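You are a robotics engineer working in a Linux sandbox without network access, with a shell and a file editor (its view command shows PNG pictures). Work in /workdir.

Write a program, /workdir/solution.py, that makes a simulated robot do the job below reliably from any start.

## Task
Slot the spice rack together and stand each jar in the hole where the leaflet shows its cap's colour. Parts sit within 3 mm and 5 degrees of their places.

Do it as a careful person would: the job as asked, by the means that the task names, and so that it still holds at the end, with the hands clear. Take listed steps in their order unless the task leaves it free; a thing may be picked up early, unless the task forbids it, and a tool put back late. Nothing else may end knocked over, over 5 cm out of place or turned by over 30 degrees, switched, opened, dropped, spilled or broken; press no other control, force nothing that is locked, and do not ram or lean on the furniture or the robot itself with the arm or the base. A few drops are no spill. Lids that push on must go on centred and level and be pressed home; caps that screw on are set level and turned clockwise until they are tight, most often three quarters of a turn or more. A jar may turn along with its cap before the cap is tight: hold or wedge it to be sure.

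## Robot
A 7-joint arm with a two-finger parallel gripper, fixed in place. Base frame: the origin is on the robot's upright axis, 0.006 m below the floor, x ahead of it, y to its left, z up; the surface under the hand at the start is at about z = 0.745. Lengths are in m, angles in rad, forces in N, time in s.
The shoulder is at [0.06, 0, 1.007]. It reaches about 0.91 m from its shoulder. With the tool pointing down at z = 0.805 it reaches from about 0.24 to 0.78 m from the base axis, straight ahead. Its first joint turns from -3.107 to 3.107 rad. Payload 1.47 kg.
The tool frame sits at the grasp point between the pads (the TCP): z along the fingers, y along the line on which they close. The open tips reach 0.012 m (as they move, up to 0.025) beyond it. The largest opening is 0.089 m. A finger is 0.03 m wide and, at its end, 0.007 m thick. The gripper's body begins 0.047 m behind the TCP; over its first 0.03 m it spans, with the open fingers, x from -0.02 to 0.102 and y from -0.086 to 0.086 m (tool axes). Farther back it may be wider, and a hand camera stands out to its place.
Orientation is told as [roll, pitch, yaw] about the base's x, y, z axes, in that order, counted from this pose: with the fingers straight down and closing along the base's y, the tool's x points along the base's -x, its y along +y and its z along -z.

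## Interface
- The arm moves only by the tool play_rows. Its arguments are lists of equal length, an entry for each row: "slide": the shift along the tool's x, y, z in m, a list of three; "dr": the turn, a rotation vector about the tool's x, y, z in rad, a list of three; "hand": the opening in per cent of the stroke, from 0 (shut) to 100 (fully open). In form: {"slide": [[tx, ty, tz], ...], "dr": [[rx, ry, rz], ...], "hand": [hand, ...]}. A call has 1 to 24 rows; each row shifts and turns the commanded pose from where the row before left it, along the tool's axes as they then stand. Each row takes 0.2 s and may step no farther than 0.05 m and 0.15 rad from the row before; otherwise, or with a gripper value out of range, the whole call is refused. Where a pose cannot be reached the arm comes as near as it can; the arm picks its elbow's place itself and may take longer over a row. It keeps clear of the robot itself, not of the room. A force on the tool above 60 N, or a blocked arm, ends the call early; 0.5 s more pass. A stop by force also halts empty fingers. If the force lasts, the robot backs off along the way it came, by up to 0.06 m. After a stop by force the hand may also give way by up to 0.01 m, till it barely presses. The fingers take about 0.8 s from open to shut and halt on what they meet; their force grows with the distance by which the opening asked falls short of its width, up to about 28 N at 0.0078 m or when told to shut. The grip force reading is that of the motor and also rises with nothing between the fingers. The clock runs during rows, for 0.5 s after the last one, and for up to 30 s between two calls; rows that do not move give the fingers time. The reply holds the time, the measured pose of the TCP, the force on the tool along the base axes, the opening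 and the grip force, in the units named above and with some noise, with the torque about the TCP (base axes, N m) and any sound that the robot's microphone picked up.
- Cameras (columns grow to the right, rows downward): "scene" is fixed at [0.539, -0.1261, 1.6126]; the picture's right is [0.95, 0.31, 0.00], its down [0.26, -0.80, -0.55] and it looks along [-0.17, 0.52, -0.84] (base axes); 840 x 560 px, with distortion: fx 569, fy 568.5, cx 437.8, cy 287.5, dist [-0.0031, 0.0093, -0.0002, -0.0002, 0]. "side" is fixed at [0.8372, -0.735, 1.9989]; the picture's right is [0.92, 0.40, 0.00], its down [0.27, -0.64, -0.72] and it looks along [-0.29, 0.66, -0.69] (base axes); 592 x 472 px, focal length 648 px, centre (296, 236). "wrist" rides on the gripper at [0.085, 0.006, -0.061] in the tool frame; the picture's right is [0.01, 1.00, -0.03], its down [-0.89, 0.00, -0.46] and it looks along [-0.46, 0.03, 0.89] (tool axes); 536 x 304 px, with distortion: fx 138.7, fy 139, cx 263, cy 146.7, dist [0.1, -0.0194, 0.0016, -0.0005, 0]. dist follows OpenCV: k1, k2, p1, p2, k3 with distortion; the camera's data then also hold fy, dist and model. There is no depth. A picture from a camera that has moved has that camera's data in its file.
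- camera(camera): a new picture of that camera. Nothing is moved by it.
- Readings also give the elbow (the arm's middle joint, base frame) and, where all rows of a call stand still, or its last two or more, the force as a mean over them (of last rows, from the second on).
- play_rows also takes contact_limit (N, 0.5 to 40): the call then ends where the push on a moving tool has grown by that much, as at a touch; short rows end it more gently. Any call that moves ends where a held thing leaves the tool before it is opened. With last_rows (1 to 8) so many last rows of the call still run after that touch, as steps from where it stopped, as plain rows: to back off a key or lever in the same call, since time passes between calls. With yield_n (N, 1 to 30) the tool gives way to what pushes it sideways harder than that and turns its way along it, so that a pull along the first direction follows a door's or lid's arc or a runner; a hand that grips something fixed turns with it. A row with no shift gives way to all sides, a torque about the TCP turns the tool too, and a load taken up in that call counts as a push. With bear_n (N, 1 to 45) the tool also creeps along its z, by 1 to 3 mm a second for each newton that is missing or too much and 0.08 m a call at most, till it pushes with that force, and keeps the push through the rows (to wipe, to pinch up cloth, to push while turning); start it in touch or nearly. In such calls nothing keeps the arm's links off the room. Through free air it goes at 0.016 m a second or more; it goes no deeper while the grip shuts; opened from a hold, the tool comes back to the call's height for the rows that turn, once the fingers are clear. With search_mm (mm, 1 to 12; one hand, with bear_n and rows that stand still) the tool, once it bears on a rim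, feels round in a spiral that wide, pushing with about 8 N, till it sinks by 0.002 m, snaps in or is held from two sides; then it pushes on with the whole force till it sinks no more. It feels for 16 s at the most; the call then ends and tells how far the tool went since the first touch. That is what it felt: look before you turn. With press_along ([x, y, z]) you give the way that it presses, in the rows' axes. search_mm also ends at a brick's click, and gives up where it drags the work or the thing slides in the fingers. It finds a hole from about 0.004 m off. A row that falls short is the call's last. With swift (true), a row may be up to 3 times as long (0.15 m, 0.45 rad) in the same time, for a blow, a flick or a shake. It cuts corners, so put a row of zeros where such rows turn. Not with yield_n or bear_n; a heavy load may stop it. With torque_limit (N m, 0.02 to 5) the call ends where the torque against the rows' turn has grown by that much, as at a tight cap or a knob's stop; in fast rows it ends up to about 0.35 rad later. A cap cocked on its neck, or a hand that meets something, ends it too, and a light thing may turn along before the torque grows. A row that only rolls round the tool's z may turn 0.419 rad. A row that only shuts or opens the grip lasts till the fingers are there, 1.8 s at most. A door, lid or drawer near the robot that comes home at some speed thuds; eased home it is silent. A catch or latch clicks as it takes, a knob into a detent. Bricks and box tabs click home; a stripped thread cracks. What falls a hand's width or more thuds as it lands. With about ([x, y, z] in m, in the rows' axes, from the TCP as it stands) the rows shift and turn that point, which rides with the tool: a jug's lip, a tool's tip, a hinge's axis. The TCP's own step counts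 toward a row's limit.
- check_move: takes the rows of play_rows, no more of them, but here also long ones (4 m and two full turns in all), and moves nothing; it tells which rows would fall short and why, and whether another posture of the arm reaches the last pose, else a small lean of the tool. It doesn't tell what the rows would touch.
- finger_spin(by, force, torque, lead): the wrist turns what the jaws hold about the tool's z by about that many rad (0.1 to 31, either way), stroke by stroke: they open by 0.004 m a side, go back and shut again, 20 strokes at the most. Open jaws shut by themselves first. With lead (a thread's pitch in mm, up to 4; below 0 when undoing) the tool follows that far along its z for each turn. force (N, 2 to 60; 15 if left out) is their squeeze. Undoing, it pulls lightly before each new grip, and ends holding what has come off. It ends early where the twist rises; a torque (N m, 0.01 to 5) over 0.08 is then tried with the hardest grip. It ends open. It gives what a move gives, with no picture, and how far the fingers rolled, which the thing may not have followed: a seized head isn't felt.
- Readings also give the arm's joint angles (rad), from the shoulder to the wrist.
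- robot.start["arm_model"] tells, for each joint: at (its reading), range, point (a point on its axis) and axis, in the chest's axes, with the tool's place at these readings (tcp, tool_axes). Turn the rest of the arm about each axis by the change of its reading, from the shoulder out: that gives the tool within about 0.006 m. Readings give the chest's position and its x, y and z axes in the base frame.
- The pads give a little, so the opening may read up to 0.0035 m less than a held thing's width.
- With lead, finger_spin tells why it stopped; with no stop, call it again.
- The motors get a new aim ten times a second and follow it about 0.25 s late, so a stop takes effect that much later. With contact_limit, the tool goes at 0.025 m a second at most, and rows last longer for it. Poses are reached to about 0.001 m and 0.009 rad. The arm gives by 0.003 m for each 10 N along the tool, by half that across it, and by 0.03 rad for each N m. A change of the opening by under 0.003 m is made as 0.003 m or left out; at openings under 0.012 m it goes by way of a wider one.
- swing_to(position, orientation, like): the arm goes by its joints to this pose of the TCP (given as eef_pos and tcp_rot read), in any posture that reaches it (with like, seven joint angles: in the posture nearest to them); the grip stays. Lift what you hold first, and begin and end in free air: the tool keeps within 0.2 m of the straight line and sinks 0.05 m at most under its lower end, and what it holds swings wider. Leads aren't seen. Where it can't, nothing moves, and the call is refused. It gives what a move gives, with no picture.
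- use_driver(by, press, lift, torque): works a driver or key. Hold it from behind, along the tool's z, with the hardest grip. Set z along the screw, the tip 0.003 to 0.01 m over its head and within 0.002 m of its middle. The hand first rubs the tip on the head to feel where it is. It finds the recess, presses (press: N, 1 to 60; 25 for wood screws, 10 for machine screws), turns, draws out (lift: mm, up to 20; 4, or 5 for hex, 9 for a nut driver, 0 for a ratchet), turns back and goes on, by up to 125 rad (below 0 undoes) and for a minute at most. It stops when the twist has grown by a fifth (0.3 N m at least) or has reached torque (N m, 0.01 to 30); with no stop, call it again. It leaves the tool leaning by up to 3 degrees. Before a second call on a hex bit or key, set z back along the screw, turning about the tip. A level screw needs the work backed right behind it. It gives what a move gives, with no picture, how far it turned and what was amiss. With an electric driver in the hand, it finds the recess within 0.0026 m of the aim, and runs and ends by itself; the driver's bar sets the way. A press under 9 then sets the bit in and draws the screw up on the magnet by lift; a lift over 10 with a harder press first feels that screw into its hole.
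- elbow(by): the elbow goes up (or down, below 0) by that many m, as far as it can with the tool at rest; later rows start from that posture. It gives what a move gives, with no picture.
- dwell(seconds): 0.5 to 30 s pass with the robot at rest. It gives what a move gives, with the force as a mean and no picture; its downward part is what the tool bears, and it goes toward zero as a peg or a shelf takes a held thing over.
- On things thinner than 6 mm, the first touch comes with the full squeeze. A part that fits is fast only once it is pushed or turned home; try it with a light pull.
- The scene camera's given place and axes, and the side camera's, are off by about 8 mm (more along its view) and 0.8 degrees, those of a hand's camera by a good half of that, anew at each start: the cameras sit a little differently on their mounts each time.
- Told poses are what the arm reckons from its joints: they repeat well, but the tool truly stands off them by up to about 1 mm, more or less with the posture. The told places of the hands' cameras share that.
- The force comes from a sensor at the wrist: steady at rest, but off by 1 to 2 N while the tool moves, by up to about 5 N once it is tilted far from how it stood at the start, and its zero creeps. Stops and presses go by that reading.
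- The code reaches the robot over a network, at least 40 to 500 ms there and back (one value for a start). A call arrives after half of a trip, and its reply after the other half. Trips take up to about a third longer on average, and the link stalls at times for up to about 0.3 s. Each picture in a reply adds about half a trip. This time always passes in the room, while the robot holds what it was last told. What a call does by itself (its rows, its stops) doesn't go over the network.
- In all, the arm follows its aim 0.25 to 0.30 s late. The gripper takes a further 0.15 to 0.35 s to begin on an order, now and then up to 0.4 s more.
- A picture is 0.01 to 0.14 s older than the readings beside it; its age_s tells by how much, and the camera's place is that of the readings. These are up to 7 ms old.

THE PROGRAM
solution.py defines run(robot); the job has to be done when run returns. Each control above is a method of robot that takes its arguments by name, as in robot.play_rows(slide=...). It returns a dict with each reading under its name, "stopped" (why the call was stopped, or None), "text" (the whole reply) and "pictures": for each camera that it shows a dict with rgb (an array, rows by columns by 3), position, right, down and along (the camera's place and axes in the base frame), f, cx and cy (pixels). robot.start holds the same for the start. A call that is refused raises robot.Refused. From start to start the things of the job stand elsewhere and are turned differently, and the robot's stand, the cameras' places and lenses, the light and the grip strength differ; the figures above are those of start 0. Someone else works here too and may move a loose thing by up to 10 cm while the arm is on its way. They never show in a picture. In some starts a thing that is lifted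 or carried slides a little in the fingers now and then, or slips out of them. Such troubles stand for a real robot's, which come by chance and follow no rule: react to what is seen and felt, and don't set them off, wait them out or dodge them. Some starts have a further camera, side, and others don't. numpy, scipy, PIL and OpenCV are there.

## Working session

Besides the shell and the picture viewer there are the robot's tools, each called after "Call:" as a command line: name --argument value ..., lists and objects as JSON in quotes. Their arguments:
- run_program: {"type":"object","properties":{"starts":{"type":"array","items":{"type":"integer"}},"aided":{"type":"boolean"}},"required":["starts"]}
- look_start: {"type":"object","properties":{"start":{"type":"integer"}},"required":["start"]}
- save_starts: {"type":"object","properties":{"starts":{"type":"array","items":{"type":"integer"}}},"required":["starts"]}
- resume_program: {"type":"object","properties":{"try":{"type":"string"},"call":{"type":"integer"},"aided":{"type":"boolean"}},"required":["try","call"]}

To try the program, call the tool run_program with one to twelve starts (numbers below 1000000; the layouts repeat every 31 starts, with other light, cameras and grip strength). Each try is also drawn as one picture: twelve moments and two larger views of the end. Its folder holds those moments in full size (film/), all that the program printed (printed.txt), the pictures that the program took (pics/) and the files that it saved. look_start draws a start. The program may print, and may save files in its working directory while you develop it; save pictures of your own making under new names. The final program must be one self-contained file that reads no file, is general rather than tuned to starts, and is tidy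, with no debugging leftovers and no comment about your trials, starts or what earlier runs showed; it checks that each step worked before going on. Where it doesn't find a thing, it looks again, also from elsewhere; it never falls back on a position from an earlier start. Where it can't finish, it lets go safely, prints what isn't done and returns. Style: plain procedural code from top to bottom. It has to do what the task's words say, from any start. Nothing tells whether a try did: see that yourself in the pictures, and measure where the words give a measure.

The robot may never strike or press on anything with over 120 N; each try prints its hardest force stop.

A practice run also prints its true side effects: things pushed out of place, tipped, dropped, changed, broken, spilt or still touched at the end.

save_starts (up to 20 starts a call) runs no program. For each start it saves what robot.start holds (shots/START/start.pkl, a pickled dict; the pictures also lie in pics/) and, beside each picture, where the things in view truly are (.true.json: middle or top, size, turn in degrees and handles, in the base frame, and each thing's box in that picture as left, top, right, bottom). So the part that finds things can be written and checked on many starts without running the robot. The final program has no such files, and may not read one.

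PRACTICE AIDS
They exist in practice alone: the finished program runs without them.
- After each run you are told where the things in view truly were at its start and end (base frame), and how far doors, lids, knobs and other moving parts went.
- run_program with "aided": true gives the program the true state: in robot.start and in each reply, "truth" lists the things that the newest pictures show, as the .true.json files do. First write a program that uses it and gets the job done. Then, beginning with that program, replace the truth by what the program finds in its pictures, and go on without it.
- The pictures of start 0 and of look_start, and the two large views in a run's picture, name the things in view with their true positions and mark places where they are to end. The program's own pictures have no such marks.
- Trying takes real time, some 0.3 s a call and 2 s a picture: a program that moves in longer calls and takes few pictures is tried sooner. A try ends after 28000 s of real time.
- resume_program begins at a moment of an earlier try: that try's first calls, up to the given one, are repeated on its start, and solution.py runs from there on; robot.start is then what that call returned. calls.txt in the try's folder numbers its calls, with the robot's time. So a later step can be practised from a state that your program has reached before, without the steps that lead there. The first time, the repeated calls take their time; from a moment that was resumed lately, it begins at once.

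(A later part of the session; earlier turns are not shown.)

```bash
cd /workdir && cat src/e_task.py
```

```text
# ---------------------------------------------------------------- choosing a grasp

AMPLE = 0.005
RELEASE = 0.005


def twins(kind):
    """The turns after which a thing looks the same."""
    if kind == "jar":
        return [frame(axes=turn(angle * DEG * UP)) for angle in range(0, 360, 10)]
    half_turns = [] if kind == "side" else np.eye(3) * np.pi
    return [np.eye(4)] + [frame(axes=turn(vector)) for vector in half_turns]


def grasp_styles(w, kind):
    """Ways to hold a thing, the best first: its pose in the tool frame, and its width between the jaws."""
    if kind == "jar":
        upright, width = FLAT, 2 * CAP_RADIUS
        spots = [(0, JAR_HEIGHT / 2 - depth, pitch) for pitch, depth in
                 [(0, 25), (0, 7), (0, 4), (20, 12), (-20, 12), (35, 12), (45, 12), (55, 12), (-30, 15), (70, 15), (80, 15)]]
    elif kind == "side":
        upright, width = ON_EDGE, BOARD
        spots = [(27, 20, pitch) for pitch in (0, 20, -20, 35)]
    elif kind == "riser":
        upright, width = ON_EDGE, BOARD
        spots = [(x, 12, pitch) for pitch in (0, 20, -20) for x in (0, 30, -30)]
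    else:
        upright, width = FLAT, 54
        spots = [(x, 2, pitch) for pitch in (0, 15) for x in (0, 22, -22, 45, -45)]
    width *= w["mm"]
    pinch = frame((tip_reach(width) - 0.01) * UP)
    return [(pinch @ inverse(frame(np.array([x, 0, z]) * w["mm"], facing(heading, pitch * DEG))) @ frame(axes=upright), width)
            for x, z, pitch in spots for heading in ([0, np.pi] if kind == "side" else [0])]


def height_range(w, kind, pose):
    heights = outward(pose, surface_points(w, kind))[:, 2]
    return heights.min(), heights.max()


def best_hold(w, thing, pose, style, slack):
    """Of the tool poses that hold a thing at a pose in one style, the one with the most room: (room, tool pose)."""
    grip, width = style
    things, hand = obstacles(w, thing), np.vstack([hand_points(width), hand_points(min(width + slack, WIDEST))])
    floor = min(height_range(w, thing["kind"], pose)[0], w["table"] + TRAY * w["mm"])
    best = (-1.0, None)
    for twin in twins(thing["kind"]):
        tool = pose @ twin @ inverse(grip)
        heading, askew = abs(to_polar(tool)[3]), abs(tool[2, 1])
        if tool[2, 2] > 0 or askew > 0.4 or heading > 3.0:
            continue
        if arm_fits(w, things, tool) and arm_fits(w, things, shifted(tool, 0.12 * UP)):
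            points = outward(tool, hand)
            gap = min(room(w, things, points), room(w, things, points + 0.02 * UP), 3 * (points[:, 2].min() - floor))
            best = max(best, (min(gap, 0.012) - 0.0002 * heading ** 2 - 0.01 * askew, tool), key=lambda hold: hold[0])
    return best


def choose_grasp(w, thing, goals, least_room):
    """How to take a thing and bring it to one of several poses; None if there is no way with that much room."""
    best, best_worth = None, -1.0
    for rank, style in enumerate(grasp_styles(w, thing["kind"])):
        for slack in (0.02, 0.008):
            gap, take = best_hold(w, thing, thing["pose"], style, slack)
            if gap > AMPLE:
                break
        for goal in goals if gap > 0 else []:
            gap_there, leave = best_hold(w, thing, goal, style, RELEASE)
            worth = min(gap, gap_there, AMPLE) - 0.0004 * rank
            if gap_there > least_room and worth > best_worth:
                best, best_worth = dict(grip=style[0], width=style[1], slack=slack, take=take, leave=leave), worth
                trace("grasp", thing["name"], rank, round(gap / MM, 1), round(gap_there / MM, 1), slack, np.round(to_polar(take), 2), np.round(to_polar(leave), 2))
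            if min(gap, gap_there) > AMPLE:
                return best
            if gap_there > AMPLE:
                break
    return best


def free_spots(w):
    """Bare places on the table, the roomiest first."""
    line = np.arange(-0.4, 0.4, 0.005)
    grid = np.r_[w["middle"][:2], w["table"]] + np.stack(np.meshgrid(line, line, 0.0), -1)[:, :, 0]
    bare = ndimage.minimum_filter(layer_maps(w, w["survey"], grid, TONES["table"])[TONE_MAP], 11) > 1.1
    spots = grid[::6, ::6][bare[::6, ::6]]
    spots = [spot for spot in spots if cv2.pointPolygonTest(w["outline"], spot[:2].tolist(), False) > 0]
    return sorted(spots, key=lambda spot: -min(distance_to(w, thing, spot) for thing in obstacles(w)))


def resting_poses(w, thing, attitude):
    """Poses of one attitude in which a thing could be left on the bare table."""
    skin, things = surface_points(w, thing["kind"]), obstacles(w, thing)
    height = -height_range(w, thing["kind"], frame(axes=attitude))[0]
    yaws = [0] if thing["kind"] == "jar" and attitude is FLAT else np.arange(0, 2 * np.pi, np.pi / 4)
    poses = [frame(spot + height * UP, turn(yaw * UP) @ attitude) for spot in free_spots(w)[:30] for yaw in yaws]
    return [pose for pose in poses if room(w, things, outward(pose, skin)) > 0.02][:30]


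# ---------------------------------------------------------------- taking and placing

PECKS = [0.36 * MM * np.sqrt(k) * np.array([np.cos(2.4 * k), np.sin(2.4 * k), 0]) for k in range(18)]


def nearest_twin(kind, pose, like):
    """The pose, turned without changing its looks so as to lie as nearly like another as it can."""
    if kind == "jar":
        axes = pose[:3, :3].T @ like[:3, :3]
        return pose @ frame(axes=turn(np.arctan2(axes[1, 0] - axes[0, 1], axes[0, 0] + axes[1, 1]) * UP))
    return max((pose @ twin for twin in twins(kind)), key=lambda twin: np.sum(twin[:3, :3] * like[:3, :3]))


def pick_up(w, thing, plan):
    """Grip a thing and lift it clear, making sure from above and from between the fingers that it is still there."""
    kind, name, width = thing["kind"], thing["name"], plan["width"]
    tips = outward(plan["take"], hand_points(width))[:, 2].min()
    w["opening"] = min(width + plan["slack"], WIDEST)
    hover = max(height_range(w, kind, thing["pose"])[1] + 0.025, over_jars(w)) - tips
    travel(w, shifted(plan["take"], hover * UP))
    shots = look(w)
    if not refit(w, shots, [thing], LEVEL):
        raise RuntimeError(f"the {name} is not where it was")
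    for other in loose(w):
        if other["pose"] is not None and apart(other["pose"], thing["pose"]) < 0.25 and is_gone(w, shots, other):
            raise RuntimeError(f"the {other['name']} is not where it was")
    tool = nearest_twin(kind, thing["pose"], plan["take"] @ plan["grip"]) @ inverse(plan["grip"])
    above = shifted(tool, (hover - 0.01) * UP)
    play(w, straight(w["aim"], above, 0.005) + straight(above, tool, 0.005), contact_limit=3)
    if apart(w["aim"], tool) > 0.002:
        raise RuntimeError(f"the fingers met something on their way to the {name}")
    if is_gone(w, look(w), thing):
        raise RuntimeError(f"the {name} is not between the fingers")
    set_jaws(w, 0)
    trace("gripped", w["now"]["gripper_width"], round(width, 4), w["now"]["ft_force"], w["now"]["moment"])
    if abs(w["now"]["gripper_width"] + 0.001 - width) > 0.0035:
        set_jaws(w, max(width, w["now"]["gripper_width"]) + plan["slack"])
        raise RuntimeError(f"the fingers did not close on the {name}")
    w["held"], w["grip"] = thing, inverse(tool_pose(w["now"])) @ tool @ plan["grip"]
    w["grip"][1, 3] = plan["grip"][1, 3]
    rise(w, 0.04)


def measure_grip(w, shots):
    """See how the load lies in the fingers, where it may have slid or swung. Gives False if it is not seen."""
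    tool, load = tool_pose(w["now"]), w["held"]
    guesses = [tool @ frame([x, 0, z], turn([0, swing * DEG, 0])) @ w["grip"]
               for swing in (0, -6, 6, -14, 14) for x in (0, -0.01, 0.01) for z in (0, 0.008)]
    seen = refit(w, shots, [load], leeway([4, 0.3, 4], [0.3, 4, 0.2], tool[:3, :3]), guesses[1:])
    w["grip"] = inverse(tool) @ load["pose"]
    return seen


def let_go(w):
    """Open the jaws a little and draw the hand up and away."""
    load, w["held"] = w["held"], None
    set_jaws(w, w["now"]["gripper_width"] + RELEASE)
    tips = outward(w["aim"], hand_points(w["opening"]))[:, 2].min()
    rise(w, max(height_range(w, load["kind"], load["pose"])[1] + 0.03 - tips, 0.07))


def set_down(w, goal):
    """Leave the load on the table."""
    travel(w, shifted(goal, 0.03 * UP) @ inverse(w["grip"]))
    measure_grip(w, look(w))
    goal = nearest_twin(w["held"]["kind"], goal, w["held"]["pose"])
    move(w, straight(w["aim"], shifted(goal, 0.02 * UP) @ inverse(w["grip"])))
    creep(w, shifted(goal, -0.01 * UP) @ inverse(w["grip"]), 2)
    let_go(w)


def home_pose(w, home):
    return w["foot"]["pose"] @ frame(home[:3, 3] * w["mm"], home[:3, :3])


def with_ends_shifted(pose, ends, shifts):
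    """A pose after two of its points have been shifted, the first as far as their fixed distance allows."""
    before, after = unit(ends[1] - ends[0]), unit(ends[1] + shifts[1] - ends[0] - shifts[0])
    return shifted(turned(pose, np.cross(before, after), ends[1]), shifts[1])


def feel_in(w, goal, ends, offsets, heights, weights):
    """Lower the load's two ends from one pair of heights over their goal to another, with a light touch.

    Where it is stopped, it lifts and tries a little aside, each end by its weight.
    Gives the ends' sideways offsets with which it went in, or None.
    """
    for peck in PECKS:
        tried = offsets + np.outer(weights, peck)
        above, below = [with_ends_shifted(goal, ends, tried + np.outer(pair, UP)) @ inverse(w["grip"])
                        for pair in heights]
        move(w, straight(w["aim"], above, 0.01))
        went_in = creep(w, below, 1.5)
        trace("peck", went_in, np.round((outward(w["held"]["pose"] @ inverse(goal), ends) - ends) @ w["foot"]["pose"][:3, :3] / MM, 1).tolist(), w["now"]["ft_force"], w["now"]["moment"])
        if went_in:
            return tried
    return None


def side_offset(w, point):
    """How far the rack's side nearest to a point stands or leans off its place there."""
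    side = min((part for part in rack(w) if part["kind"] == "side"),
               key=lambda part: np.linalg.norm(part["pose"][:3, 3] - point))
    way = w["foot"]["pose"][:3, 0]
    return way * (way @ (outward(side["pose"] @ inverse(home_pose(w, side["home"])), point) - point))


def slot_in(w, goal, depths):
    """Slot the held board home, one end after the other at each depth where it can catch."""
    kind = w["held"]["kind"]
    on_sides = kind in ("shelf", "holder")
    way = goal[:3, 0] * np.copysign(1, goal[:3, 0] @ w["aim"][:3, 0])
    ends = goal[:3, 3] + np.outer([1, -1], way) * (SIDE_X if on_sides else SHAPES[kind]["half"][0]) * w["mm"]
    ends[:, 2] = height_range(w, kind, goal)[0]
    leans = np.array([side_offset(w, end + depths[0] * UP) if on_sides else np.zeros(3) for end in ends])
    offsets = leans[[0, 0]]
    for depth in depths:
        offsets = feel_in(w, goal, ends, offsets, depth + np.array([[3, 12], [-5, 4]]) * MM, [1, 1])
        if offsets is None:
            return False
        if depth == depths[0]:
            offsets[1] += leans[1] - leans[0]
        offsets = feel_in(w, goal, ends, offsets, depth + np.array([[-5, 3], [-8, -5]]) * MM, [0, 1])
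        if offsets is None:
            return False
        offsets -= np.outer(offsets @ way, way) * on_sides
    return press_home(w, with_ends_shifted(goal, ends, offsets))


def stand_in(w, goal, depths):
    """Stand the held jar in its hole."""
    ends = goal[:3, 3] + np.outer([1, -1], goal[:3, 0])
    offsets = feel_in(w, goal, ends, np.zeros((2, 3)), depths[0] + np.array([[4, 4], [-8, -8]]) * MM, [2, 2])
    return offsets is not None and press_home(w, shifted(goal, offsets[0]))


def press_home(w, goal):
    """Lower the load until it bears; gives whether that is at its goal."""
    for push in (3, 6):
        creep(w, shifted(goal, -0.005 * UP) @ inverse(w["grip"]), push)
        trace("down", np.round((w["held"]["pose"] - goal)[:3, 3] / MM, 1), w["now"]["ft_force"], w["now"]["moment"])
        if w["held"]["pose"][2, 3] < goal[2, 3] + 0.003:
            return True
    return False


def put_in(w, home, depths, like):
    """Bring the load over its place in the rack, see exactly how both lie, lower it in and let go."""
    load = w["held"]
    for gap in (0.03, 0.05, 0.04):
        goal = nearest_twin(load["kind"], home_pose(w, home), like)
        travel(w, shifted(goal, (depths[0] + gap) * UP) @ inverse(w["grip"]))
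        shots = look(w)
        if measure_grip(w, shots) and follow_rack(w, shots) and apart(goal, home_pose(w, home)) < 0.01:
            goal = nearest_twin(load["kind"], home_pose(w, home), load["pose"])
            if (stand_in if load["kind"] == "jar" else slot_in)(w, goal, depths):
                let_go(w)
                return
    raise RuntimeError(f"the {load['name']} does not go in")


def sits_well(w, shots, thing, home):
    """Whether the pictures show a thing at its place in the rack."""
    if not refit(w, shots, [thing], leeway([1, 1, 2], [1, 1, 1]), reaches=(4, 2, 1.5, 1)):
        return False
    goal = nearest_twin(thing["kind"], home_pose(w, home), thing["pose"])
    trace("sits", thing["name"], np.round((thing["pose"] - goal)[:3, 3] @ w["foot"]["pose"][:3, :3] / MM, 1), np.round(rotvec(thing["pose"] @ inverse(goal)) @ w["foot"]["pose"][:3, :3] / DEG, 1))
    return apart(thing["pose"], goal) < 0.003 and np.linalg.norm(rotvec(thing["pose"] @ inverse(goal))) < 4 * DEG


def look_at_rack(w):
    shots = [look_at(w, outward(w["foot"]["pose"], [x, 0, 0.04]), 0, 0.1, 0.21)[0] for x in (-0.1, 0.1)]
    return shots + look(w, ["scene"])


def check_placed(w, thing, home):
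    """Make sure that a thing that has just been let go sits at its place, and count it to the rack."""
    shots = look(w) if thing["kind"] == "jar" else look_at_rack(w)
    if not (follow_rack(w, shots) and sits_well(w, shots, thing, home)):
        for heading in (-1.4, 1.4):
            shots += look_at(w, thing["pose"][:3, 3], heading, 0, 0.2)
        if not (follow_rack(w, shots) and sits_well(w, shots, thing, home)):
            raise RuntimeError(f"the {thing['name']} does not sit well")
    thing["home"] = home
    for part in rack(w)[1:] if thing["kind"] != "jar" else []:
        guess, part["pose"] = part["pose"], home_pose(w, part["home"])
        if part["kind"] == "side":
            refit(w, shots, [part], leeway([2, 0.2, 0.1], [0.05, 2, 0.2], w["foot"]["pose"][:3, :3]), [guess])


def free_hands(w):
    """Leave whatever is held standing on a bare place, and bring the hand up clear of things."""
    load = w["held"]
    if load is not None:
        style = (w["grip"], w["now"]["gripper_width"])
        holds = [best_hold(w, load, pose, style, RELEASE) for pose in resting_poses(w, load, RESTS[load["kind"]][0][0])]
        gap, tool = max(holds, key=lambda hold: hold[0], default=(-1.0, None))
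        set_down(w, tool @ w["grip"] if gap > 0 else load["taken from"])
    rise(w, max(w["table"] + 0.2 - w["aim"][2, 3], 0.005))


# ---------------------------------------------------------------- the job

def steps(w):
    """The leaflet's steps: what goes where in the foot's frame, and how far above that it can catch."""
    floor = FOOT_HEIGHT / 2 - SLOT_DEPTH
    across = turn(np.pi / 2 * UP) @ ON_EDGE
    todo = [("side", frame([x, 0, floor + SIDE_HEIGHT / 2], across), [SLOT_DEPTH]) for x in (-SIDE_X, SIDE_X)]
    todo += [("riser", frame([0, RISER_Y, floor + RISER_HEIGHT / 2], ON_EDGE), [SLOT_DEPTH]),
             ("shelf", frame([0, ROW_Y, floor + SHELF_SHOULDER + BOARD / 2]),
              [SIDE_HEIGHT - SHELF_SHOULDER, BACK_SHOULDER - SHELF_SHOULDER]),
             ("holder", frame([0, -ROW_Y, floor + FRONT_SHOULDER + BOARD / 2]), [TAB]),
             ("holder", frame([0, ROW_Y, floor + BACK_SHOULDER + BOARD / 2]), [TAB])]
    for colour, (x, y) in zip(w["order"], HOLES):
        bottom = floor + SHELF_SHOULDER + BOARD if y > 0 else FOOT_HEIGHT / 2
        rim = floor + (BACK_SHOULDER if y > 0 else FRONT_SHOULDER) + BOARD
        todo.append((f"{colour} jar", frame([x, y, bottom + JAR_HEIGHT / 2]), [rim - bottom]))
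    return todo


def do_step(w, name, home, depths):
    """Bring one thing to its place in the rack, looking round and trying again after any setback."""
    for _ in range(10):
        thing = min((thing for thing in loose(w) if thing["name"] == name),
                    key=lambda thing: 9 if thing["pose"] is None else apart(thing["pose"], home_pose(w, home)))
        try:
            if thing["pose"] is None:
                raise RuntimeError(f"the {name} is not to be seen")
            direct = choose_grasp(w, thing, [home_pose(w, home)], -0.001)
            plan = direct or choose_grasp(w, thing, resting_poses(w, thing, RESTS[thing["kind"]][0][0]), 0.003)
            if plan is None:
                raise RuntimeError(f"there is no way to take hold of the {name}")
            thing["taken from"] = plan["take"] @ plan["grip"]
            pick_up(w, thing, plan)
            if direct is None:
                set_down(w, plan["leave"] @ plan["grip"])
                continue
            put_in(w, home, np.array(depths) * w["mm"], plan["leave"] @ plan["grip"])
            check_placed(w, thing, home)
            return True
        except RuntimeError as setback:
            print(f"Looking again: {setback}.")
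            trace("SETBACK", setback)
            free_hands(w)
            look_round(w, w["middle"] if thing["pose"] is None else thing["pose"][:3, 3])
    return False


def new_world(robot):
    boards = [("foot", "dark wood"), ("holder", "light wood"), ("holder", "light wood"), ("riser", "light wood"),
              ("side", "light wood"), ("side", "light wood"), ("shelf", "dark wood")]
    things = [dict(kind=kind, name=kind, tone=tone, pose=None, home=None) for kind, tone in boards]
    things += [dict(kind="jar", name=f"{tone} jar", tone=tone, pose=None, home=None) for tone in CAPS]
    things[0]["home"] = np.eye(4)
    tool = tool_pose(robot.start)
    return dict(robot=robot, now=robot.start, aim=tool, opening=WIDEST, held=None, grip=None, mm=MM, table=0.745,
                sight=robot.start["pictures"]["wrist"]["along"] @ tool[:3, :3], middle=tool[:3, 3],
                mount={name: np.eye(4) for name in CAMERAS}, things=things, foot=things[0],
                leaflet=dict(kind="leaflet", pose=None), order=None, survey=[])


def run(robot):
    w = new_world(robot)
    survey(w)
    for step in steps(w):
        if abs(w["now"]["joint angles"][2]) > 0.9:
            ease_elbow(w)
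        if not do_step(w, *step):
            break
```

```bash
cd /workdir && cat src/b_vision.py
```

```text
# ---------------------------------------------------------------- pictures

def make_shot(w, name, picture):
    """A picture, balanced on the table's colour, with its camera's data and the robot's state."""
    left, _, right = np.linalg.svd(np.c_[picture["right"], picture["down"], picture["along"]])
    tool = tool_pose(w["now"])
    shot = dict(name=name, told=frame(picture["position"], left @ right), drift=np.eye(4),
                focal=np.array([picture["f"], picture.get("fy", picture["f"])]),
                centre=np.array([picture["cx"], picture["cy"]]),
                dist=np.array(picture.get("dist", np.zeros(5)), float),
                image=np.asarray(picture["rgb"], np.float32) + 1,
                hand=[(tool @ pose, half) for pose, half in hand_boxes(w["now"]["gripper_width"])],
                arm=arm_balls(tool, w["now"]["elbow"]), load=None)
    if name == "wrist":
        del shot["hand"][3:5]
    if w["held"] is not None:
        shot["load"] = dict(kind=w["held"]["kind"], pose=tool @ w["grip"])
    spread = np.linspace(-0.3, 0.3, 41)
    colours = colours_at(w, shot, w["middle"] + np.array([[x, y, 0] for x in spread for y in spread]))
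    if len(colours) < 100:
        colours = shot["image"][::8, ::8].reshape(-1, 3)
    pale = colours[colours.min(1) >= np.percentile(colours.min(1), 65)]
    shot["image"] /= np.median(pale, axis=0)
    return shot


def camera_pose(w, shot):
    return shot["told"] @ w["mount"][shot["name"]] @ shot["drift"]


def project(w, shot, points):
    """Pixels of points in the base frame; points that the lens cannot show land far outside."""
    local = inward(camera_pose(w, shot), points)
    depth = np.maximum(local[..., 2], 1e-4)
    x, y = local[..., 0] / depth, local[..., 1] / depth
    k1, k2, p1, p2, k3 = shot["dist"]
    r2 = x * x + y * y
    gain = 1 + r2 * (k1 + r2 * (k2 + r2 * k3))
    pixels = np.stack([x * gain + 2 * p1 * x * y + p2 * (r2 + 2 * x * x),
                       y * gain + 2 * p2 * x * y + p1 * (r2 + 2 * y * y)], -1) * shot["focal"] + shot["centre"]
    pixels[(depth < 0.01) | (r2 > 6) | (1 + r2 * (3 * k1 + r2 * (5 * k2 + r2 * 7 * k3)) < 0.4)] = -1000
    return pixels


def sight_lines(w, shot, pixels):
    """Unit directions in the base frame along which the pixels look."""
    flat = ((np.asarray(pixels, float) - shot["centre"]) / shot["focal"])[:, None]
    flat = cv2.undistortPointsIter(flat, np.eye(3), shot["dist"], None, None, (3, 30, 1e-9))[:, 0]
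    return unit(np.c_[flat, np.ones(len(flat))] @ camera_pose(w, shot)[:3, :3].T)


def in_picture(shot, pixels, margin=3):
    return np.all((pixels > margin) & (pixels < np.array(shot["image"].shape[1::-1]) - 1 - margin), -1)


def sample(image, pixels):
    """The image's values at a grid of pixels."""
    return cv2.remap(image, pixels.astype(np.float32), None, cv2.INTER_LINEAR, borderMode=cv2.BORDER_REPLICATE)


def colours_at(w, shot, points):
    """Colours of those of the points that lie in the picture."""
    pixels = project(w, shot, points)
    cells = np.round(pixels[in_picture(shot, pixels)]).astype(int)
    return shot["image"][cells[:, 1], cells[:, 0]]


def box_crossing(starts, eye, half):
    """Between which shares of their way to the eye lines from the starts are inside a box."""
    way = eye - starts
    way[np.abs(way) < 1e-9] = 1e-9
    a, b = (-half - starts) / way, (half - starts) / way
    return np.maximum(np.minimum(a, b).max(-1), 0), np.minimum(np.maximum(a, b).min(-1), 1)


def behind_thing(w, thing, points, eye, margin):
    """Which points a thing, grown by a margin in millimetres, hides from the eye."""
    shape = SHAPES[thing["kind"]]
    starts, eye = inward(thing["pose"], points) / w["mm"], inward(thing["pose"], eye) / w["mm"]
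    enter, leave = box_crossing(starts, eye, shape["half"] + margin)
    hidden = enter < leave
    if hidden.any():
        shares = np.linspace(enter[hidden], leave[hidden], 10)[1:-1, :, None]
        path = starts[hidden] + shares * (eye - starts[hidden])
        hidden[hidden.copy()] = (shape_distance(shape, path) < margin).any(0)
    return hidden


def behind_robot(w, shot, points):
    """Which points the hand or the arm hides in a picture."""
    eye = camera_pose(w, shot)[:3, 3]
    hidden = np.zeros(len(points), bool)
    for pose, half in shot["hand"]:
        enter, leave = box_crossing(inward(pose, points), inward(pose, eye), half + 0.002)
        hidden |= enter < leave
    if shot["name"] != "wrist":
        centres, radii = shot["arm"]
        passing = np.sum((centres - eye) ** 2, 1) - (unit(points - eye) @ (centres - eye).T) ** 2
        hidden |= (passing < radii ** 2).any(1)
    return hidden


def in_sight(w, shot, thing, points):
    """Which of a thing's surface points a picture shows."""
    eye = camera_pose(w, shot)[:3, 3]
    seen = in_picture(shot, project(w, shot, points))
    points = points[seen]
    if len(points):
        hidden = behind_robot(w, shot, points) | behind_thing(w, thing, points, eye, -0.5)
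        others = [t for t in w["things"] if t is not thing and t is not w["held"] and t["pose"] is not None]
        if shot["load"] is not None and thing is not w["held"]:
            others.append(shot["load"])
        for other in others:
            hidden |= behind_thing(w, other, points, eye, 1.0)
        seen[seen.copy()] = ~hidden
    return seen


# ---------------------------------------------------------------- fitting shapes to edges

TO_EDGE_CHANNELS = np.array([[0.27, 0.27, 0.27], [0.9, 0.0, -0.9], [-0.7, 1.4, -0.7]], np.float32)
WOOD_TINT = {"foot": [1, 0, -1], "shelf": [1, 0, -1], "side": [0.3, 0.7, -1], "riser": [0.3, 0.7, -1],
             "holder": [0.3, 0.7, -1], "jar": [0, 0, 0], "plan": [0, 0, 0]}


def board_edges(shape, eye, pixel):
    """A board's edges as an eye sees them: points, tangents, outward ways, and whether the wood ends there."""
    rim, half = shape["rim"], shape["half"][2]
    normals = np.c_[shape["normals"], np.zeros(len(rim))]
    tangents = np.cross(UP, normals)
    facing = np.copysign(1, eye[2])
    near, far = np.c_[rim, np.full(len(rim), facing * half)], np.c_[rim, np.full(len(rim), -facing * half)]
    sight = eye - near
    wall_shown = np.sum(normals * sight, 1) > 0
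    wall_pixels = 2 * half * np.abs(unit(np.cross(sight, tangents))[:, 2]) / np.linalg.norm(sight, axis=1) / pixel
    far_hidden = shape_distance(shape, (far + (eye - far) * 2 * half / (abs(eye[2]) + half)) * [1, 1, 0]) < 0
    face_shown = abs(eye[2]) > half
    plain = ~wall_shown & face_shown
    thin = wall_shown & (wall_pixels < 1.2) & ~far_hidden
    broad = wall_shown & ((wall_pixels > 3) | far_hidden)
    sideways = np.tile(facing * UP, (len(rim), 1))
    groups = [(near, normals, plain, 1), ((near + far) / 2, normals, thin, 1),
              (far, -sideways, broad, 1), (near, sideways, broad, 0 if face_shown else 1)]
    return [np.concatenate(column) for column in zip(*[
        (points[use], tangents[use], ways[use], np.full(use.sum(), ends)) for points, ways, use, ends in groups])]


def jar_edges(eye):
    """A jar's edges as an eye sees them, in the same form as a board's."""
    angles = bearing(eye) + np.arange(24) * np.pi / 12
    radial = np.c_[np.cos(angles), np.sin(angles), np.zeros(24)]
    front = radial @ eye > JAR_RADIUS + 0.3 * np.linalg.norm(eye)
    back = radial @ eye < JAR_RADIUS
    top = JAR_HEIGHT / 2
    rings = [(top, CAP_RADIUS, ~back | (eye[2] > top)), (top - CAP_HEIGHT, CAP_RADIUS, front),
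             (-top, JAR_RADIUS, back if eye[2] < -top else front)]
    parts = [(radial[use] * radius + z * UP, np.cross(UP, radial[use]), radial[use]) for z, radius, use in rings]
    if front.any():
        heights = np.linspace(-top + 6, top - 4, 15)
        radii = np.where(heights > top - CAP_HEIGHT, CAP_RADIUS, JAR_RADIUS)
        for way in (-1, 1):
            angle = bearing(eye) + way * np.arccos(JAR_RADIUS / np.hypot(eye[0], eye[1]))
            flank = np.tile([np.cos(angle), np.sin(angle), 0], (15, 1))
            parts.append((flank * radii[:, None] + heights[:, None] * UP, np.tile(UP, (15, 1)), flank))
    points, tangents, ways = [np.vstack(column) for column in zip(*parts)]
    return points, tangents, ways, np.zeros(len(points))


def visible_edges(w, shot, thing):
    """The edges of a thing that a picture should show, in the thing's own millimetres."""
    eye = inward(thing["pose"], camera_pose(w, shot)[:3, 3]) / w["mm"]
    if thing["kind"] == "jar":
        edges = jar_edges(eye)
    else:
        edges = board_edges(SHAPES[thing["kind"]], eye, 1 / shot["focal"][0])
    points = outward(thing["pose"], edges[0] * w["mm"])
    seen = in_sight(w, shot, thing, points) & (np.abs(np.sum(unit(eye - edges[0]) * edges[1], 1)) < 0.97)
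    if thing["kind"] in ("side", "riser") and abs(thing["pose"][2, 2]) < 0.5:
        seen &= points[:, 2] > w["table"] + (FOOT_HEIGHT + 3) * w["mm"]  # rails and shade hide the lower edge
    return [column[seen] for column in edges]


def measure_edges(w, shot, thing, edges, reach):
    """Look across each expected edge for the real one.

    Gives the points, how many pixels each moves per metre, the misses in pixels and the edges' strengths.
    """
    points = outward(thing["pose"], edges[0] * w["mm"])
    axes = thing["pose"][:3, :3]
    pixels = project(w, shot, points + np.vstack([np.zeros(3), np.eye(3) * 1e-5])[:, None])
    slopes = (pixels[1:] - pixels[0]) / 1e-5
    along = unit(np.einsum("knj,nk->nj", slopes, edges[1] @ axes.T))
    across = along[:, ::-1] * [1, -1]
    rates = np.einsum("knj,nj->nk", slopes, across)
    outwards = np.sign(np.sum(rates * (edges[2] @ axes.T), 1)) * edges[3]
    spans = np.clip(reach * np.linalg.norm(rates, axis=1), 1.5, 14)[:, None]
    steps = np.arange(-np.ceil(spans.max()) - 3, np.ceil(spans.max()) + 3.1, 0.5)
    line = pixels[0][:, None] + steps[:, None] * across[:, None]
    profile = sum(sample(shot["image"], line + side * along[:, None]) for side in (-1.2, 0, 1.2)) / 3
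    change = 2 * ndimage.gaussian_filter1d(profile, 1.3, axis=1, order=1)
    strength = np.linalg.norm(change @ TO_EDGE_CHANNELS.T, axis=2)
    peak = (strength >= np.roll(strength, 1, 1)) & (strength > np.roll(strength, -1, 1)) & (np.abs(steps) <= spans)
    wrong_way = (change @ WOOD_TINT[thing["kind"]]) * outwards[:, None] > 0
    merit = peak * strength * np.where(wrong_way, 0.15, 1)
    best = np.clip(np.argmax(np.sqrt(merit) * np.exp(-0.5 * (steps / spans) ** 2), 1), 1, len(steps) - 2)
    rows = np.arange(len(best))
    a, b, c = strength[rows, best - 1], strength[rows, best], strength[rows, best + 1]
    misses = steps[best] + np.clip(0.25 * (c - a) / np.maximum(2 * b - a - c, 1e-9), -0.5, 0.5)
    return points, rates, misses, np.clip(merit[rows, best] / 0.04 - 0.25, 0, 1)


def leeway(shift, swing, axes=np.eye(3)):
    """Stiffness of a pose against shifts (mm) along and swings (degrees) about given axes."""
    both = np.kron(np.eye(2), axes)
    return both @ np.diag(np.r_[np.array(shift) * MM, np.array(swing) * DEG] ** -2.0) @ both.T


RESTING = leeway([10, 10, 2], [0.02, 0.02, 8])
LEVEL = leeway([10, 10, 0.1], [0.02, 0.02, 8])
TUMBLED = leeway([10, 10, 10], [8, 8, 8])
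MOUNT_LEEWAY = {"scene": leeway([8, 8, 14], [0.8] * 3), "wrist": leeway([4, 4, 8], [0.5] * 3)}
DRIFT_LEEWAY = {"scene": leeway([0.4] * 3, [0.01] * 3), "wrist": leeway([0.25] * 3, [0.04] * 3)}
EDGE_NOISE = 0.7
CAMERAS = ("wrist", "scene")


def fit(w, shots, groups, reaches=(5, 3, 1.5, 1), cameras=(), scale=False):
    """Move rigid groups of things, given as (things, leeway), until their edges meet those in the pictures.

    The named cameras' mounts and the kit's scale are fitted along if asked. Each thing is given its
    "support" (the share of its expected edges that were found) and "shown" (how many were expected).
    """
    stiffness = [stiff for _, stiff in groups] + [DRIFT_LEEWAY[shot["name"]] for shot in shots]
    stiffness += [MOUNT_LEEWAY[name] for name in cameras]
    size = 6 * len(stiffness) + 1
    prior = np.zeros((size, size))
    for i, stiff in enumerate(stiffness):
        prior[6 * i:6 * i + 6, 6 * i:6 * i + 6] = stiff
    prior[-1, -1] = 1e3 if scale else 1e14
    begun = [np.eye(4)] * len(groups) + [shot["drift"] for shot in shots] + [w["mount"][name] for name in cameras]
    total = np.r_[np.ravel([(pose[:3, 3], rotvec(pose)) for pose in begun]), 0]
    for reach in reaches:
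        blocks = edge_equations(w, shots, groups, cameras, reach * MM)
        step = np.zeros(size)
        for width in (1.0, 0.6, 0.4, 0.3):
            matrix, pull = prior.copy(), -prior @ total
            for _, columns, slopes, misses, strengths, spans in blocks:
                weights = strengths / (1 + ((misses - slopes @ step[columns]) / (width * spans)) ** 2) ** 2
                weighted = slopes.T * weights / EDGE_NOISE ** 2
                matrix[np.ix_(columns, columns)] += weighted @ slopes
                pull[columns] += weighted @ misses
            step = np.linalg.solve(matrix, pull)
        total += step
        moves = list(step[:-1].reshape(-1, 6))
        for things, _ in groups:
            move, pivot = moves.pop(0), things[0]["pose"][:3, 3]
            for thing in things:
                thing["pose"] = shifted(turned(thing["pose"], move[3:], pivot), move[:3])
        for holder, key in [(shot, "drift") for shot in shots] + [(w["mount"], name) for name in cameras]:
            move = moves.pop(0)
            holder[key] = holder[key] @ frame(move[:3], turn(move[3:]))
        w["mm"] *= 1 + step[-1] * scale
    for thing in [thing for things, _ in groups for thing in things]:
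        found = [strengths * (np.abs(misses - slopes @ step[columns]) < 0.45 * spans)
                 for owner, columns, slopes, misses, strengths, spans in blocks if owner is thing]
        thing["shown"] = sum(len(part) for part in found)
        thing["support"] = sum(part.sum() for part in found) / (thing["shown"] + 4)
    for shot in shots:
        shot["drift"] = np.eye(4)


def edge_equations(w, shots, groups, cameras, reach):
    """For each thing in each picture: how its edges' misses depend on the unknowns of a fit."""
    blocks = []
    scale_column = 6 * (len(groups) + len(shots) + len(cameras))
    for s, shot in enumerate(shots):
        camera = camera_pose(w, shot)
        camera_slots = [len(groups) + s]
        if shot["name"] in cameras:
            camera_slots.append(len(groups) + len(shots) + cameras.index(shot["name"]))
        for g, (things, _) in enumerate(groups):
            columns = np.r_[np.ravel([6 * slot + np.arange(6) for slot in [g] + camera_slots]), scale_column]
            for thing in things:
                edges = visible_edges(w, shot, thing)
                if len(edges[0]) < 3:
                    continue
                points, rates, misses, strengths = measure_edges(w, shot, thing, edges, reach)
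                by_thing = np.c_[rates, np.cross(points - things[0]["pose"][:3, 3], rates)]
                by_camera = -np.c_[rates @ camera[:3, :3], np.cross(points - camera[:3, 3], rates) @ camera[:3, :3]]
                by_scale = np.sum(rates * (points - thing["pose"][:3, 3]), 1)
                slopes = np.column_stack([by_thing] + [by_camera] * len(camera_slots) + [by_scale])
                spans = np.clip(reach * np.linalg.norm(rates, axis=1), 2.2, 14)
                blocks.append((thing, columns, slopes, misses, strengths, spans))
    return blocks
```

```bash
cd /workdir && cat src/c_search.py
```

```text
# ---------------------------------------------------------------- colours
# A tone is a hue and its spread in degrees, a saturation, and a brightness against the table's.

CAPS = {"red": (-1, 9, 0.6, 0.9), "orange": (25, 9, 0.62, 1.15), "yellow": (57, 9, 0.68, 1.1),
        "green": (132, 20, 0.45, 0.75), "teal": (193, 10, 0.6, 0.9), "blue": (224, 9, 0.63, 1.0),
        "purple": (260, 11, 0.53, 0.85), "pink": (320, 18, 0.3, 1.1), "brown": (20, 12, 0.4, 0.55),
        "black": (0, 1000, 0.13, 0.35)}
TONES = {"table": (0, 1000, 0.0, 0.95), "dark wood": (26, 10, 0.42, 0.72), "light wood": (38, 9, 0.42, 0.72), **CAPS}


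def tone_misfit(colours, tone):
    """How far a grid of colours lies from a tone, in squared spreads."""
    hue, saturation, value = cv2.split(cv2.cvtColor(np.asarray(colours, np.float32), cv2.COLOR_RGB2HSV))
    return (((hue - tone[0] + 180) % 360 - 180) ** 2 / tone[1] ** 2
            + ((saturation - tone[2]) / 0.17) ** 2 + (np.log(value / tone[3]) / 0.4) ** 2)


def coloured_points(kind):
    """Points on a thing's skin that bear its colour, in its own millimetres."""
    half = SHAPES[kind]["half"][2]
    if kind == "jar":
        layers = [(circle(0, 0, 14), half), (circle(0, 0, JAR_RADIUS), half - CAP_HEIGHT / 2)]
    else:
        layers = [(SHAPES[kind]["inner"][::7], z) for z in (-half, half)]
    return np.vstack([np.c_[points, np.full(len(points), z)] for points, z in layers])


def colour_of(w, shots, thing):
    """A board's or a cap's colour over all the pictures that show it; white if none does."""
    points = outward(thing["pose"], coloured_points(thing["kind"]) * w["mm"])
    colours = [colours_at(w, shot, points[in_sight(w, shot, thing, points)]) for shot in shots]
    return np.median(np.vstack(colours + [np.ones((1, 3))]), axis=0)


# ---------------------------------------------------------------- searching the table

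CELL = 0.003
UPRIGHT_MAP, TONE_MAP = 16, 17
ENOUGH = {"foot": 0.55, "holder": 0.45, "shelf": 0.4, "side": 0.35, "riser": 0.4, "jar": 0.4, "plan": 0.6}
RESTS = {"foot": [(FLAT, FOOT_HEIGHT / 2)],
         "holder": [(FLAT, TRAY + BATTEN + BOARD / 2), (FLAT, BOARD)],
         "shelf": [(FLAT, TRAY + BATTEN + BOARD / 2), (FLAT, BOARD)],
         "side": [(ON_EDGE, TRAY + SIDE_HEIGHT / 2), (FLAT, TRAY), (FACE_DOWN, TRAY)],
         "riser": [(ON_EDGE, TRAY + RISER_HEIGHT / 2), (FLAT, TRAY)],
         "jar": [(FLAT, (TRAY + JAR_HEIGHT) / 2), (ON_EDGE, TRAY / 2 + JAR_RADIUS)]}


def clear_of_robot(w, shot):
    """A quarter-size mask of where the robot does not block a picture."""
    if "clear" not in shot:
        rows, columns = np.mgrid[:shot["image"].shape[0]:4, :shot["image"].shape[1]:4]
        far = camera_pose(w, shot)[:3, 3] + 1.5 * sight_lines(w, shot, np.c_[columns.ravel(), rows.ravel()])
        shot["clear"] = cv2.erode(1 - behind_robot(w, shot, far).reshape(rows.shape).astype(np.float32), None)
    return shot["clear"]


def layer_maps(w, shots, grid, tone):
    """What the pictures together show on a level grid: level edges of 16 directions, upright edges, a tone."""
    level, upright, toned, count = 0, 0, 0, 0.15 * len(shots)
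    for shot in shots:
        pixels = project(w, shot, grid)
        seen = cv2.erode(in_picture(shot, pixels) * sample(clear_of_robot(w, shot), pixels / 4), None)
        colours = sample(cv2.GaussianBlur(shot["image"], (0, 0), 0.8), pixels)
        channels = cv2.transform(colours, TO_EDGE_CHANNELS)
        runs = (cv2.Sobel(channels, -1, 0, 1) - 1j * cv2.Sobel(channels, -1, 1, 0)) ** 2
        runs = seen * runs.sum(2) / (np.abs(runs).sum(2) + 0.06)
        away = (grid - camera_pose(w, shot)[:3, 3]) @ [1, 1j, 0]
        level = level + runs
        upright = upright + (runs * np.conj(away) / (away + 1e-9)).real
        toned = toned + 2 * seen * np.exp(-tone_misfit(colours, tone) / 4)
        count = count + seen
    maps = [(level * np.exp(-1j * k * np.pi / 8)).real for k in range(16)] + [upright, toned]
    maps = [(summed / count).astype(np.float32) for summed in maps]
    return [edges - 0.7 * cv2.GaussianBlur(edges, (0, 0), 4) for edges in maps[:-1]] + maps[-1:]


def template(w, kind, attitude):
    """A thing's telltale points about its middle, the directions of its edges there, and the maps they belong in."""
    shape = SHAPES[kind]
    if kind == "jar":
        edges, tangents = jar_edges(attitude[2] * 1e4 + 0.1)[:2]
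        core = np.c_[circle(0, 0, 6), np.full(32, (JAR_HEIGHT - CAP_HEIGHT) / 2)]
    else:
        edges = np.c_[shape["rim"], np.full(len(shape["rim"]), attitude[2, 2] * shape["half"][2])]
        tangents = np.cross(UP, np.c_[shape["normals"], np.zeros(len(edges))])
        core = coloured_points(kind) * [1, 1, 0]
    edges, tangents, core = edges @ attitude.T, tangents @ attitude.T, core @ attitude.T
    steep = np.abs(tangents[:, 2])
    use = np.flatnonzero(((steep < 0.3) | (steep > 0.85)) & (edges[:, 2] > -25))
    use = use[::1 + len(use) // 100]
    core = core[np.linspace(0, len(core) - 1, len(use) // 2).astype(int)]
    return (np.vstack([edges[use], core]) * w["mm"], np.r_[bearing(tangents[use].T), np.zeros(len(core))],
            np.r_[UPRIGHT_MAP * (steep[use] > 0.85), np.full(len(core), TONE_MAP)])


def likely_poses(w, shots, thing, attitude, middle, span):
    """Poses of one attitude, level with a middle and within a span of it, ranked by how well a thing matches."""
    points, runs, fixed_maps = template(w, thing["kind"], attitude)
    spacing = np.where(fixed_maps, 0.016, 0.002)
    layers = np.round(np.round(points[:, 2] / spacing) * spacing, 3)
    border = int(np.linalg.norm(points[:, :2], axis=1).max() / CELL) + 1
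    line = np.arange(-border - span // CELL, border + span // CELL + 1) * CELL
    grid = middle + np.stack(np.meshgrid(line, line, 0.0), -1)[:, :, 0]
    maps = {z: layer_maps(w, shots, grid + z * UP, TONES[thing["tone"]]) for z in set(layers)}
    size = len(line) - 2 * border
    best, best_yaw = np.full((size, size), -np.inf, np.float32), np.zeros((size, size))
    for yaw in np.arange(0, 2 * np.pi, 1.6 / border):
        cells = border + np.round(points @ turn(yaw * UP).T / CELL).astype(int)
        numbers = np.where(fixed_maps, fixed_maps, np.round((runs + yaw) * 16 / np.pi).astype(int) % 16)
        score = np.zeros_like(best)
        for (x, y, _), z, number in zip(cells, layers, numbers):
            score += maps[z][number][y:y + size, x:x + size]
        best_yaw[score > best] = yaw
        best = np.maximum(best, score)
    peaks = sorted(map(tuple, np.argwhere(best == ndimage.maximum_filter(best, 7))), key=lambda peak: -best[peak])
    return [frame(grid[y + border, x + border], turn(best_yaw[y, x] * UP) @ attitude) for y, x in peaks[:40]]


def overlaps(w, thing, pose):
    """Whether a thing at this pose would share its room with one that is known."""
    shape = SHAPES[thing["kind"]]
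    flat = shape["inner"]
    points = outward(pose, np.vstack([np.c_[flat, np.full(len(flat), z * shape["half"][2])]
                                      for z in (-0.7, 0, 0.7)]) * w["mm"])
    return any(np.mean(distance_to(w, other, points) < 0.001) > 0.08
               for other in w["things"] if other is not thing and other["pose"] is not None)


def merit(w, shots, thing):
    """How well a thing that has just been fitted is borne out by its edges and its colour."""
    misfit = tone_misfit([[colour_of(w, shots, thing)]], TONES[thing["tone"]]).item()
    return thing["support"] * np.exp(-misfit / 30)


def best_match(w, shots, thing, poses, stiffness):
    """Fit a thing from each of several poses; gives the best merit and its pose."""
    trials = [(0, None)]
    for pose in poses:
        thing["pose"] = pose
        fit(w, shots, [([thing], stiffness)], (6, 4, 2, 1))
        if not overlaps(w, thing, thing["pose"]):
            trials.append((merit(w, shots, thing), thing["pose"]))
    thing["pose"] = None
    trace("match", thing["name"], np.round([t[0] for t in trials[1:]], 2))
    return max(trials, key=lambda trial: trial[0])


def search(w, shots, things, middle, span):
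    """Find those of the things whose places are unknown: plain cases first, and standing before lying."""
    for demand in (1.35, 1.0):
        for rank in range(3):
            for thing in things:
                if thing["pose"] is not None or rank >= len(RESTS[thing["kind"]]):
                    continue
                attitude, height = RESTS[thing["kind"]][rank]
                poses = likely_poses(w, shots, thing, attitude, np.r_[middle[:2], w["table"] + height * w["mm"]], span)
                poses = [pose for pose in poses if not overlaps(w, thing, pose)][:3]
                if rank and thing["kind"] == "jar":
                    poses = [pose @ frame(z * UP, way) for pose in poses[:2]
                             for way in (FLAT, FACE_DOWN) for z in (-0.01, 0, 0.01)]
                fallen = rank and thing["kind"] != "jar"
                found, pose = best_match(w, shots, thing, poses, TUMBLED if fallen else RESTING)
                if found > demand * ENOUGH[thing["kind"]]:
                    thing["pose"] = pose
            sort_out_caps(w, shots, [thing for thing in things if thing["kind"] == "jar"])


def sort_out_caps(w, shots, jars):
    """Share out the places found among the jars so that the caps' colours agree best."""
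    found = [jar for jar in jars if jar["pose"] is not None]
    if found:
        colours, poses = [[colour_of(w, shots, jar) for jar in found]], [jar["pose"] for jar in found]
        pairs = dict(zip(*linear_sum_assignment([tone_misfit(colours, TONES[jar["tone"]])[0] for jar in jars])))
        for i, jar in enumerate(jars):
            jar["pose"] = poses[pairs[i]] if i in pairs else None


def view_middle(w, shot):
    """The point at the table's height on which a camera is aimed."""
    camera = camera_pose(w, shot)
    return camera[:3, 3] + camera[:3, 2] * (w["table"] - camera[2, 3]) / camera[2, 2]


def spot_foot(w, shot):
    """The pose at which one picture alone shows the rack's foot, and the kit's scale with it; None if it does not."""
    foot = dict(w["foot"])
    alone = dict(w, things=[foot])
    middle = view_middle(w, shot) + FOOT_HEIGHT / 2 * MM * UP
    span = 0.35 * np.linalg.norm(middle - shot["told"][:3, 3])
    trials = []
    for scale in np.linspace(0.85, 1.15, 10):
        alone["mm"] = scale * MM
        poses = likely_poses(alone, [shot], foot, FLAT, middle, span)
        trials.append(best_match(alone, [shot], foot, poses[:2], RESTING) + (alone["mm"],))
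    found, pose, scale = max(trials, key=lambda trial: trial[0])
    trace("spot", "foot", [found])
    return (pose, scale) if found > ENOUGH["foot"] else None


def calibrate(w, shots):
    """Fit the foot, the kit's scale and the cameras' mounts to pictures of the foot from all round."""
    spots = [(shot, spot_foot(w, shot)) for shot in shots]
    spots = [(shot, *spot) for shot, spot in spots if spot]
    agreeing = max(([spot for spot in spots if apart(spot[1], pose) < 0.05 and spot[1][:3, 0] @ pose[:3, 0] > 0.99]
                    for _, pose, _ in spots), key=len, default=[])
    if len(agreeing) < 5:
        return False
    foot = w["foot"]
    foot["pose"], w["mm"] = agreeing[0][1], np.median([scale for _, _, scale in agreeing])
    for shot, pose, scale in agreeing:
        seen = inverse(camera_pose(w, shot)) @ pose
        seen[:3, 3] *= w["mm"] / scale
        shot["drift"] = inverse(camera_pose(w, shot)) @ foot["pose"] @ inverse(seen)
    fit(w, [shot for shot, _, _ in agreeing], [([foot], leeway([20] * 3, [0.02, 0.02, 5]))], (4, 4, 3, 2, 1.5), CAMERAS, True)
    w["table"] = foot["pose"][2, 3] - FOOT_HEIGHT / 2 * w["mm"]
    trace("cal", "agree", [len(agreeing) / 100, foot["support"]])
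    return foot["support"] > ENOUGH["foot"]


def read_leaflet(w, shots):
    """Find the leaflet's plan; gives the cap's colour for each hole, or None if it cannot be read for sure."""
    plan = dict(kind="plan", name="plan", tone="light wood", pose=None)
    paper = dict(w, mm=MM, things=w["things"] + [plan])
    middle = np.r_[w["foot"]["pose"][:2, 3], w["table"] + PLAN_HEIGHT * MM]
    poses = [pose for pose in likely_poses(paper, shots, plan, LEANING, middle, 0.45)
             if all(distance_to(w, thing, pose[:3, 3]) > 0.03 for thing in w["things"]
                    if thing["pose"] is not None and thing["kind"] != "jar")]
    found, plan["pose"] = best_match(paper, shots, plan, poses[:5], RESTING)
    if found < ENOUGH["plan"]:
        return None
    fit(paper, shots, [([plan], TUMBLED)], (3, 2, 1.5, 1), scale=True)
    w["leaflet"]["pose"] = plan["pose"] @ frame(PLAN_TO_MIDDLE * paper["mm"])
    colours = []
    for spots in [circle(*dot, 4) for dot in DOTS] + [oblong(0, 0, 142, 60)]:
        points = outward(plan["pose"], np.c_[spots, np.ones(len(spots))] * paper["mm"])
        seen = np.vstack([colours_at(w, shot, points[in_sight(paper, shot, plan, points)]) for shot in shots])
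        if len(seen) < 2 * len(spots):
            return None
        colours.append(np.median(seen, axis=0))
    dots = 1.5 * np.array(colours[:-1]) / colours[-1]  # against the paper; print is duller than the caps
    misfits = np.array([tone_misfit([dots], tone)[0] for tone in CAPS.values()]).T
    holes, caps = linear_sum_assignment(misfits)
    return [list(CAPS)[cap] for cap in caps] if misfits[holes, caps].max() < 9 else None
```

```bash
cd /workdir && ls runs/009_start3 | grep -v shot; grep -v -E 'refit|match' runs/009_start3/trace.txt | cut -c1-220 | head -60
```

```text
calls.txt
film
film.png
pics
printed.txt
solution.py
step01.pkl
step02.pkl
trace.txt
[2] spot foot [np.float64(0.8949998600587555)]
[20] spot foot [np.float64(0.8902841129825833)]
[20] spot foot [np.float64(0.9741863701431801)]
[20] spot foot [np.float64(0.8834218655055054)]
[20] spot foot [np.float64(0.8885580247802215)]
[20] spot foot [np.float64(0.722067794047675)]
[20] spot foot [np.float64(0.4395149131833251)]
[20] spot foot [np.float64(0.8704325363382339)]
[20] spot foot [np.float64(0.9749167082287996)]
[20] spot foot [np.float64(0.8295251512350568)]
[20] cal agree [0.08, np.float64(0.8879054282842682)]
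[28] STEP 1 side real 145 cpu 54 sim 78 [1.426, 0.714, -0.11, 1.019, 0.077, 1.164, -0.009]
[28] grasp side 3 12.0 12.0 0.02 [ 1.25  0.67  0.84 -0.49 -0.   -0.35 -0.  ] [ 1.14  0.77  0.83 -0.35 -0.   -0.35 -0.  ]
[35] gripped 0.0064 0.0064 [-0.3, 0.7, 0.1] [-0.04, 0.01, -0.03]
[43] grasp side 3 12.0 11.9 0.02 [ 1.14  0.77  0.83 -0.35 -0.   -0.35  0.  ] [ 0.63  0.72  0.83 -0.63 -0.   -0.35 -0.  ]
[50] gripped 0.0064 0.0064 [-0.1, 0.3, 0.1] [0.0, -0.05, -0.01]
[58] grasp side 2 10.7 12.0 0.02 [ 1.38  0.54  0.84  2.51 -0.   -0.35  0.  ] [ 1.1   0.71  0.83 -0.43 -0.   -0.35 -0.  ]
[66] gripped 0.0064 0.0064 [-0.1, -0.1, 0.0] [-0.05, 0.01, 0.01]
[73] peck True [[-0.6, -0.0, 7.4], [-0.3, 0.3, 16.0]] [-0.1, 0.4, -0.5] [-0.02, -0.01, -0.02]
[75] peck True [[0.0, -0.2, 4.8], [0.2, -0.2, 8.2]] [0.1, 0.1, -0.4] [0.0, 0.0, -0.01]
[76] down [0.7 1.  1. ] [-0.2, 0.2, 0.4] [0.01, -0.02, -0.02]
[83] sits side [-0.5  0.4  0.1] [-0.4  0.3 -0. ]
[83] STEP 2 side real 284 cpu 58 sim 204 [0.853, 0.623, -0.087, 1.326, 0.056, 1.096, -0.01]
[83] grasp side 3 11.9 7.6 0.02 [ 0.63  0.72  0.83 -0.62  0.   -0.35 -0.  ] [ 1.14  0.77  0.83 -0.35 -0.   -0.35 -0.  ]
[90] gripped 0.0064 0.0064 [0.0, -0.1, 0.0] [0.01, 0.01, -0.01]
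[98] grasp side 3 7.1 11.9 0.008 [ 1.14  0.77  0.83 -0.36  0.   -0.35  0.  ] [ 0.63  0.72  0.83 -0.63 -0.   -0.35 -0.  ]
[105] gripped 0.0064 0.0064 [0.0, 0.0, -0.2] [0.01, -0.01, 0.0]
[113] grasp side 3 11.9 7.6 0.02 [ 0.63  0.72  0.83 -0.63 -0.01 -0.35 -0.  ] [ 1.14  0.77  0.83 -0.35 -0.   -0.35 -0.  ]
[120] gripped 0.0064 0.0064 [-0.3, 0.1, -0.1] [-0.01, -0.06, -0.01]
[128] grasp side 3 7.0 11.9 0.008 [ 1.14  0.77  0.83 -0.36 -0.   -0.35 -0.  ] [ 0.63  0.72  0.83 -0.63 -0.   -0.35 -0.  ]
[135] gripped 0.0064 0.0064 [0.0, 0.2, 0.0] [-0.04, 0.0, -0.02]
[143] grasp side 3 11.9 7.6 0.02 [ 0.63  0.72  0.83 -0.63  0.   -0.35  0.  ] [ 1.14  0.77  0.83 -0.35 -0.   -0.35 -0.  ]
[150] gripped 0.0064 0.0064 [-0.1, 0.1, -0.1] [-0.01, -0.01, 0.0]
[158] grasp side 3 6.4 11.9 0.008 [ 1.14  0.77  0.83 -0.36  0.   -0.35 -0.  ] [ 0.63  0.72  0.83 -0.63 -0.   -0.35 -0.  ]
[165] gripped 0.0064 0.0064 [0.0, 0.2, -0.1] [-0.01, 0.0, -0.02]
[173] grasp side 3 11.9 7.6 0.02 [ 0.63  0.72  0.83 -0.63 -0.01 -0.34 -0.  ] [ 1.14  0.77  0.83 -0.35 -0.   -0.35 -0.  ]
[180] gripped 0.0064 0.0064 [-0.1, 0.1, -0.2] [-0.01, -0.01, 0.0]
[188] grasp side 3 5.6 11.9 0.008 [ 1.14  0.77  0.83 -0.36  0.   -0.35 -0.  ] [ 0.63  0.72  0.83 -0.63 -0.   -0.35 -0.  ]
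[195] gripped 0.0064 0.0064 [-0.1, 0.5, -0.2] [-0.04, -0.03, -0.03]
[203] grasp side 3 11.9 7.6 0.02 [ 0.63  0.72  0.83 -0.63  0.   -0.35  0.  ] [ 1.14  0.77  0.83 -0.35 -0.   -0.35 -0.  ]
[210] gripped 0.0064 0.0064 [0.1, 0.3, -0.2] [-0.04, 0.0, -0.01]
[218] grasp side 3 6.4 11.9 0.008 [ 1.14  0.77  0.83 -0.35 -0.   -0.35  0.  ] [ 0.63  0.72  0.83 -0.63 -0.   -0.35 -0.  ]
[225] gripped 0.0064 0.0064 [0.0, 0.4, -0.1] [-0.08, 0.02, -0.01]
[233] END real 631 cpu 70
```

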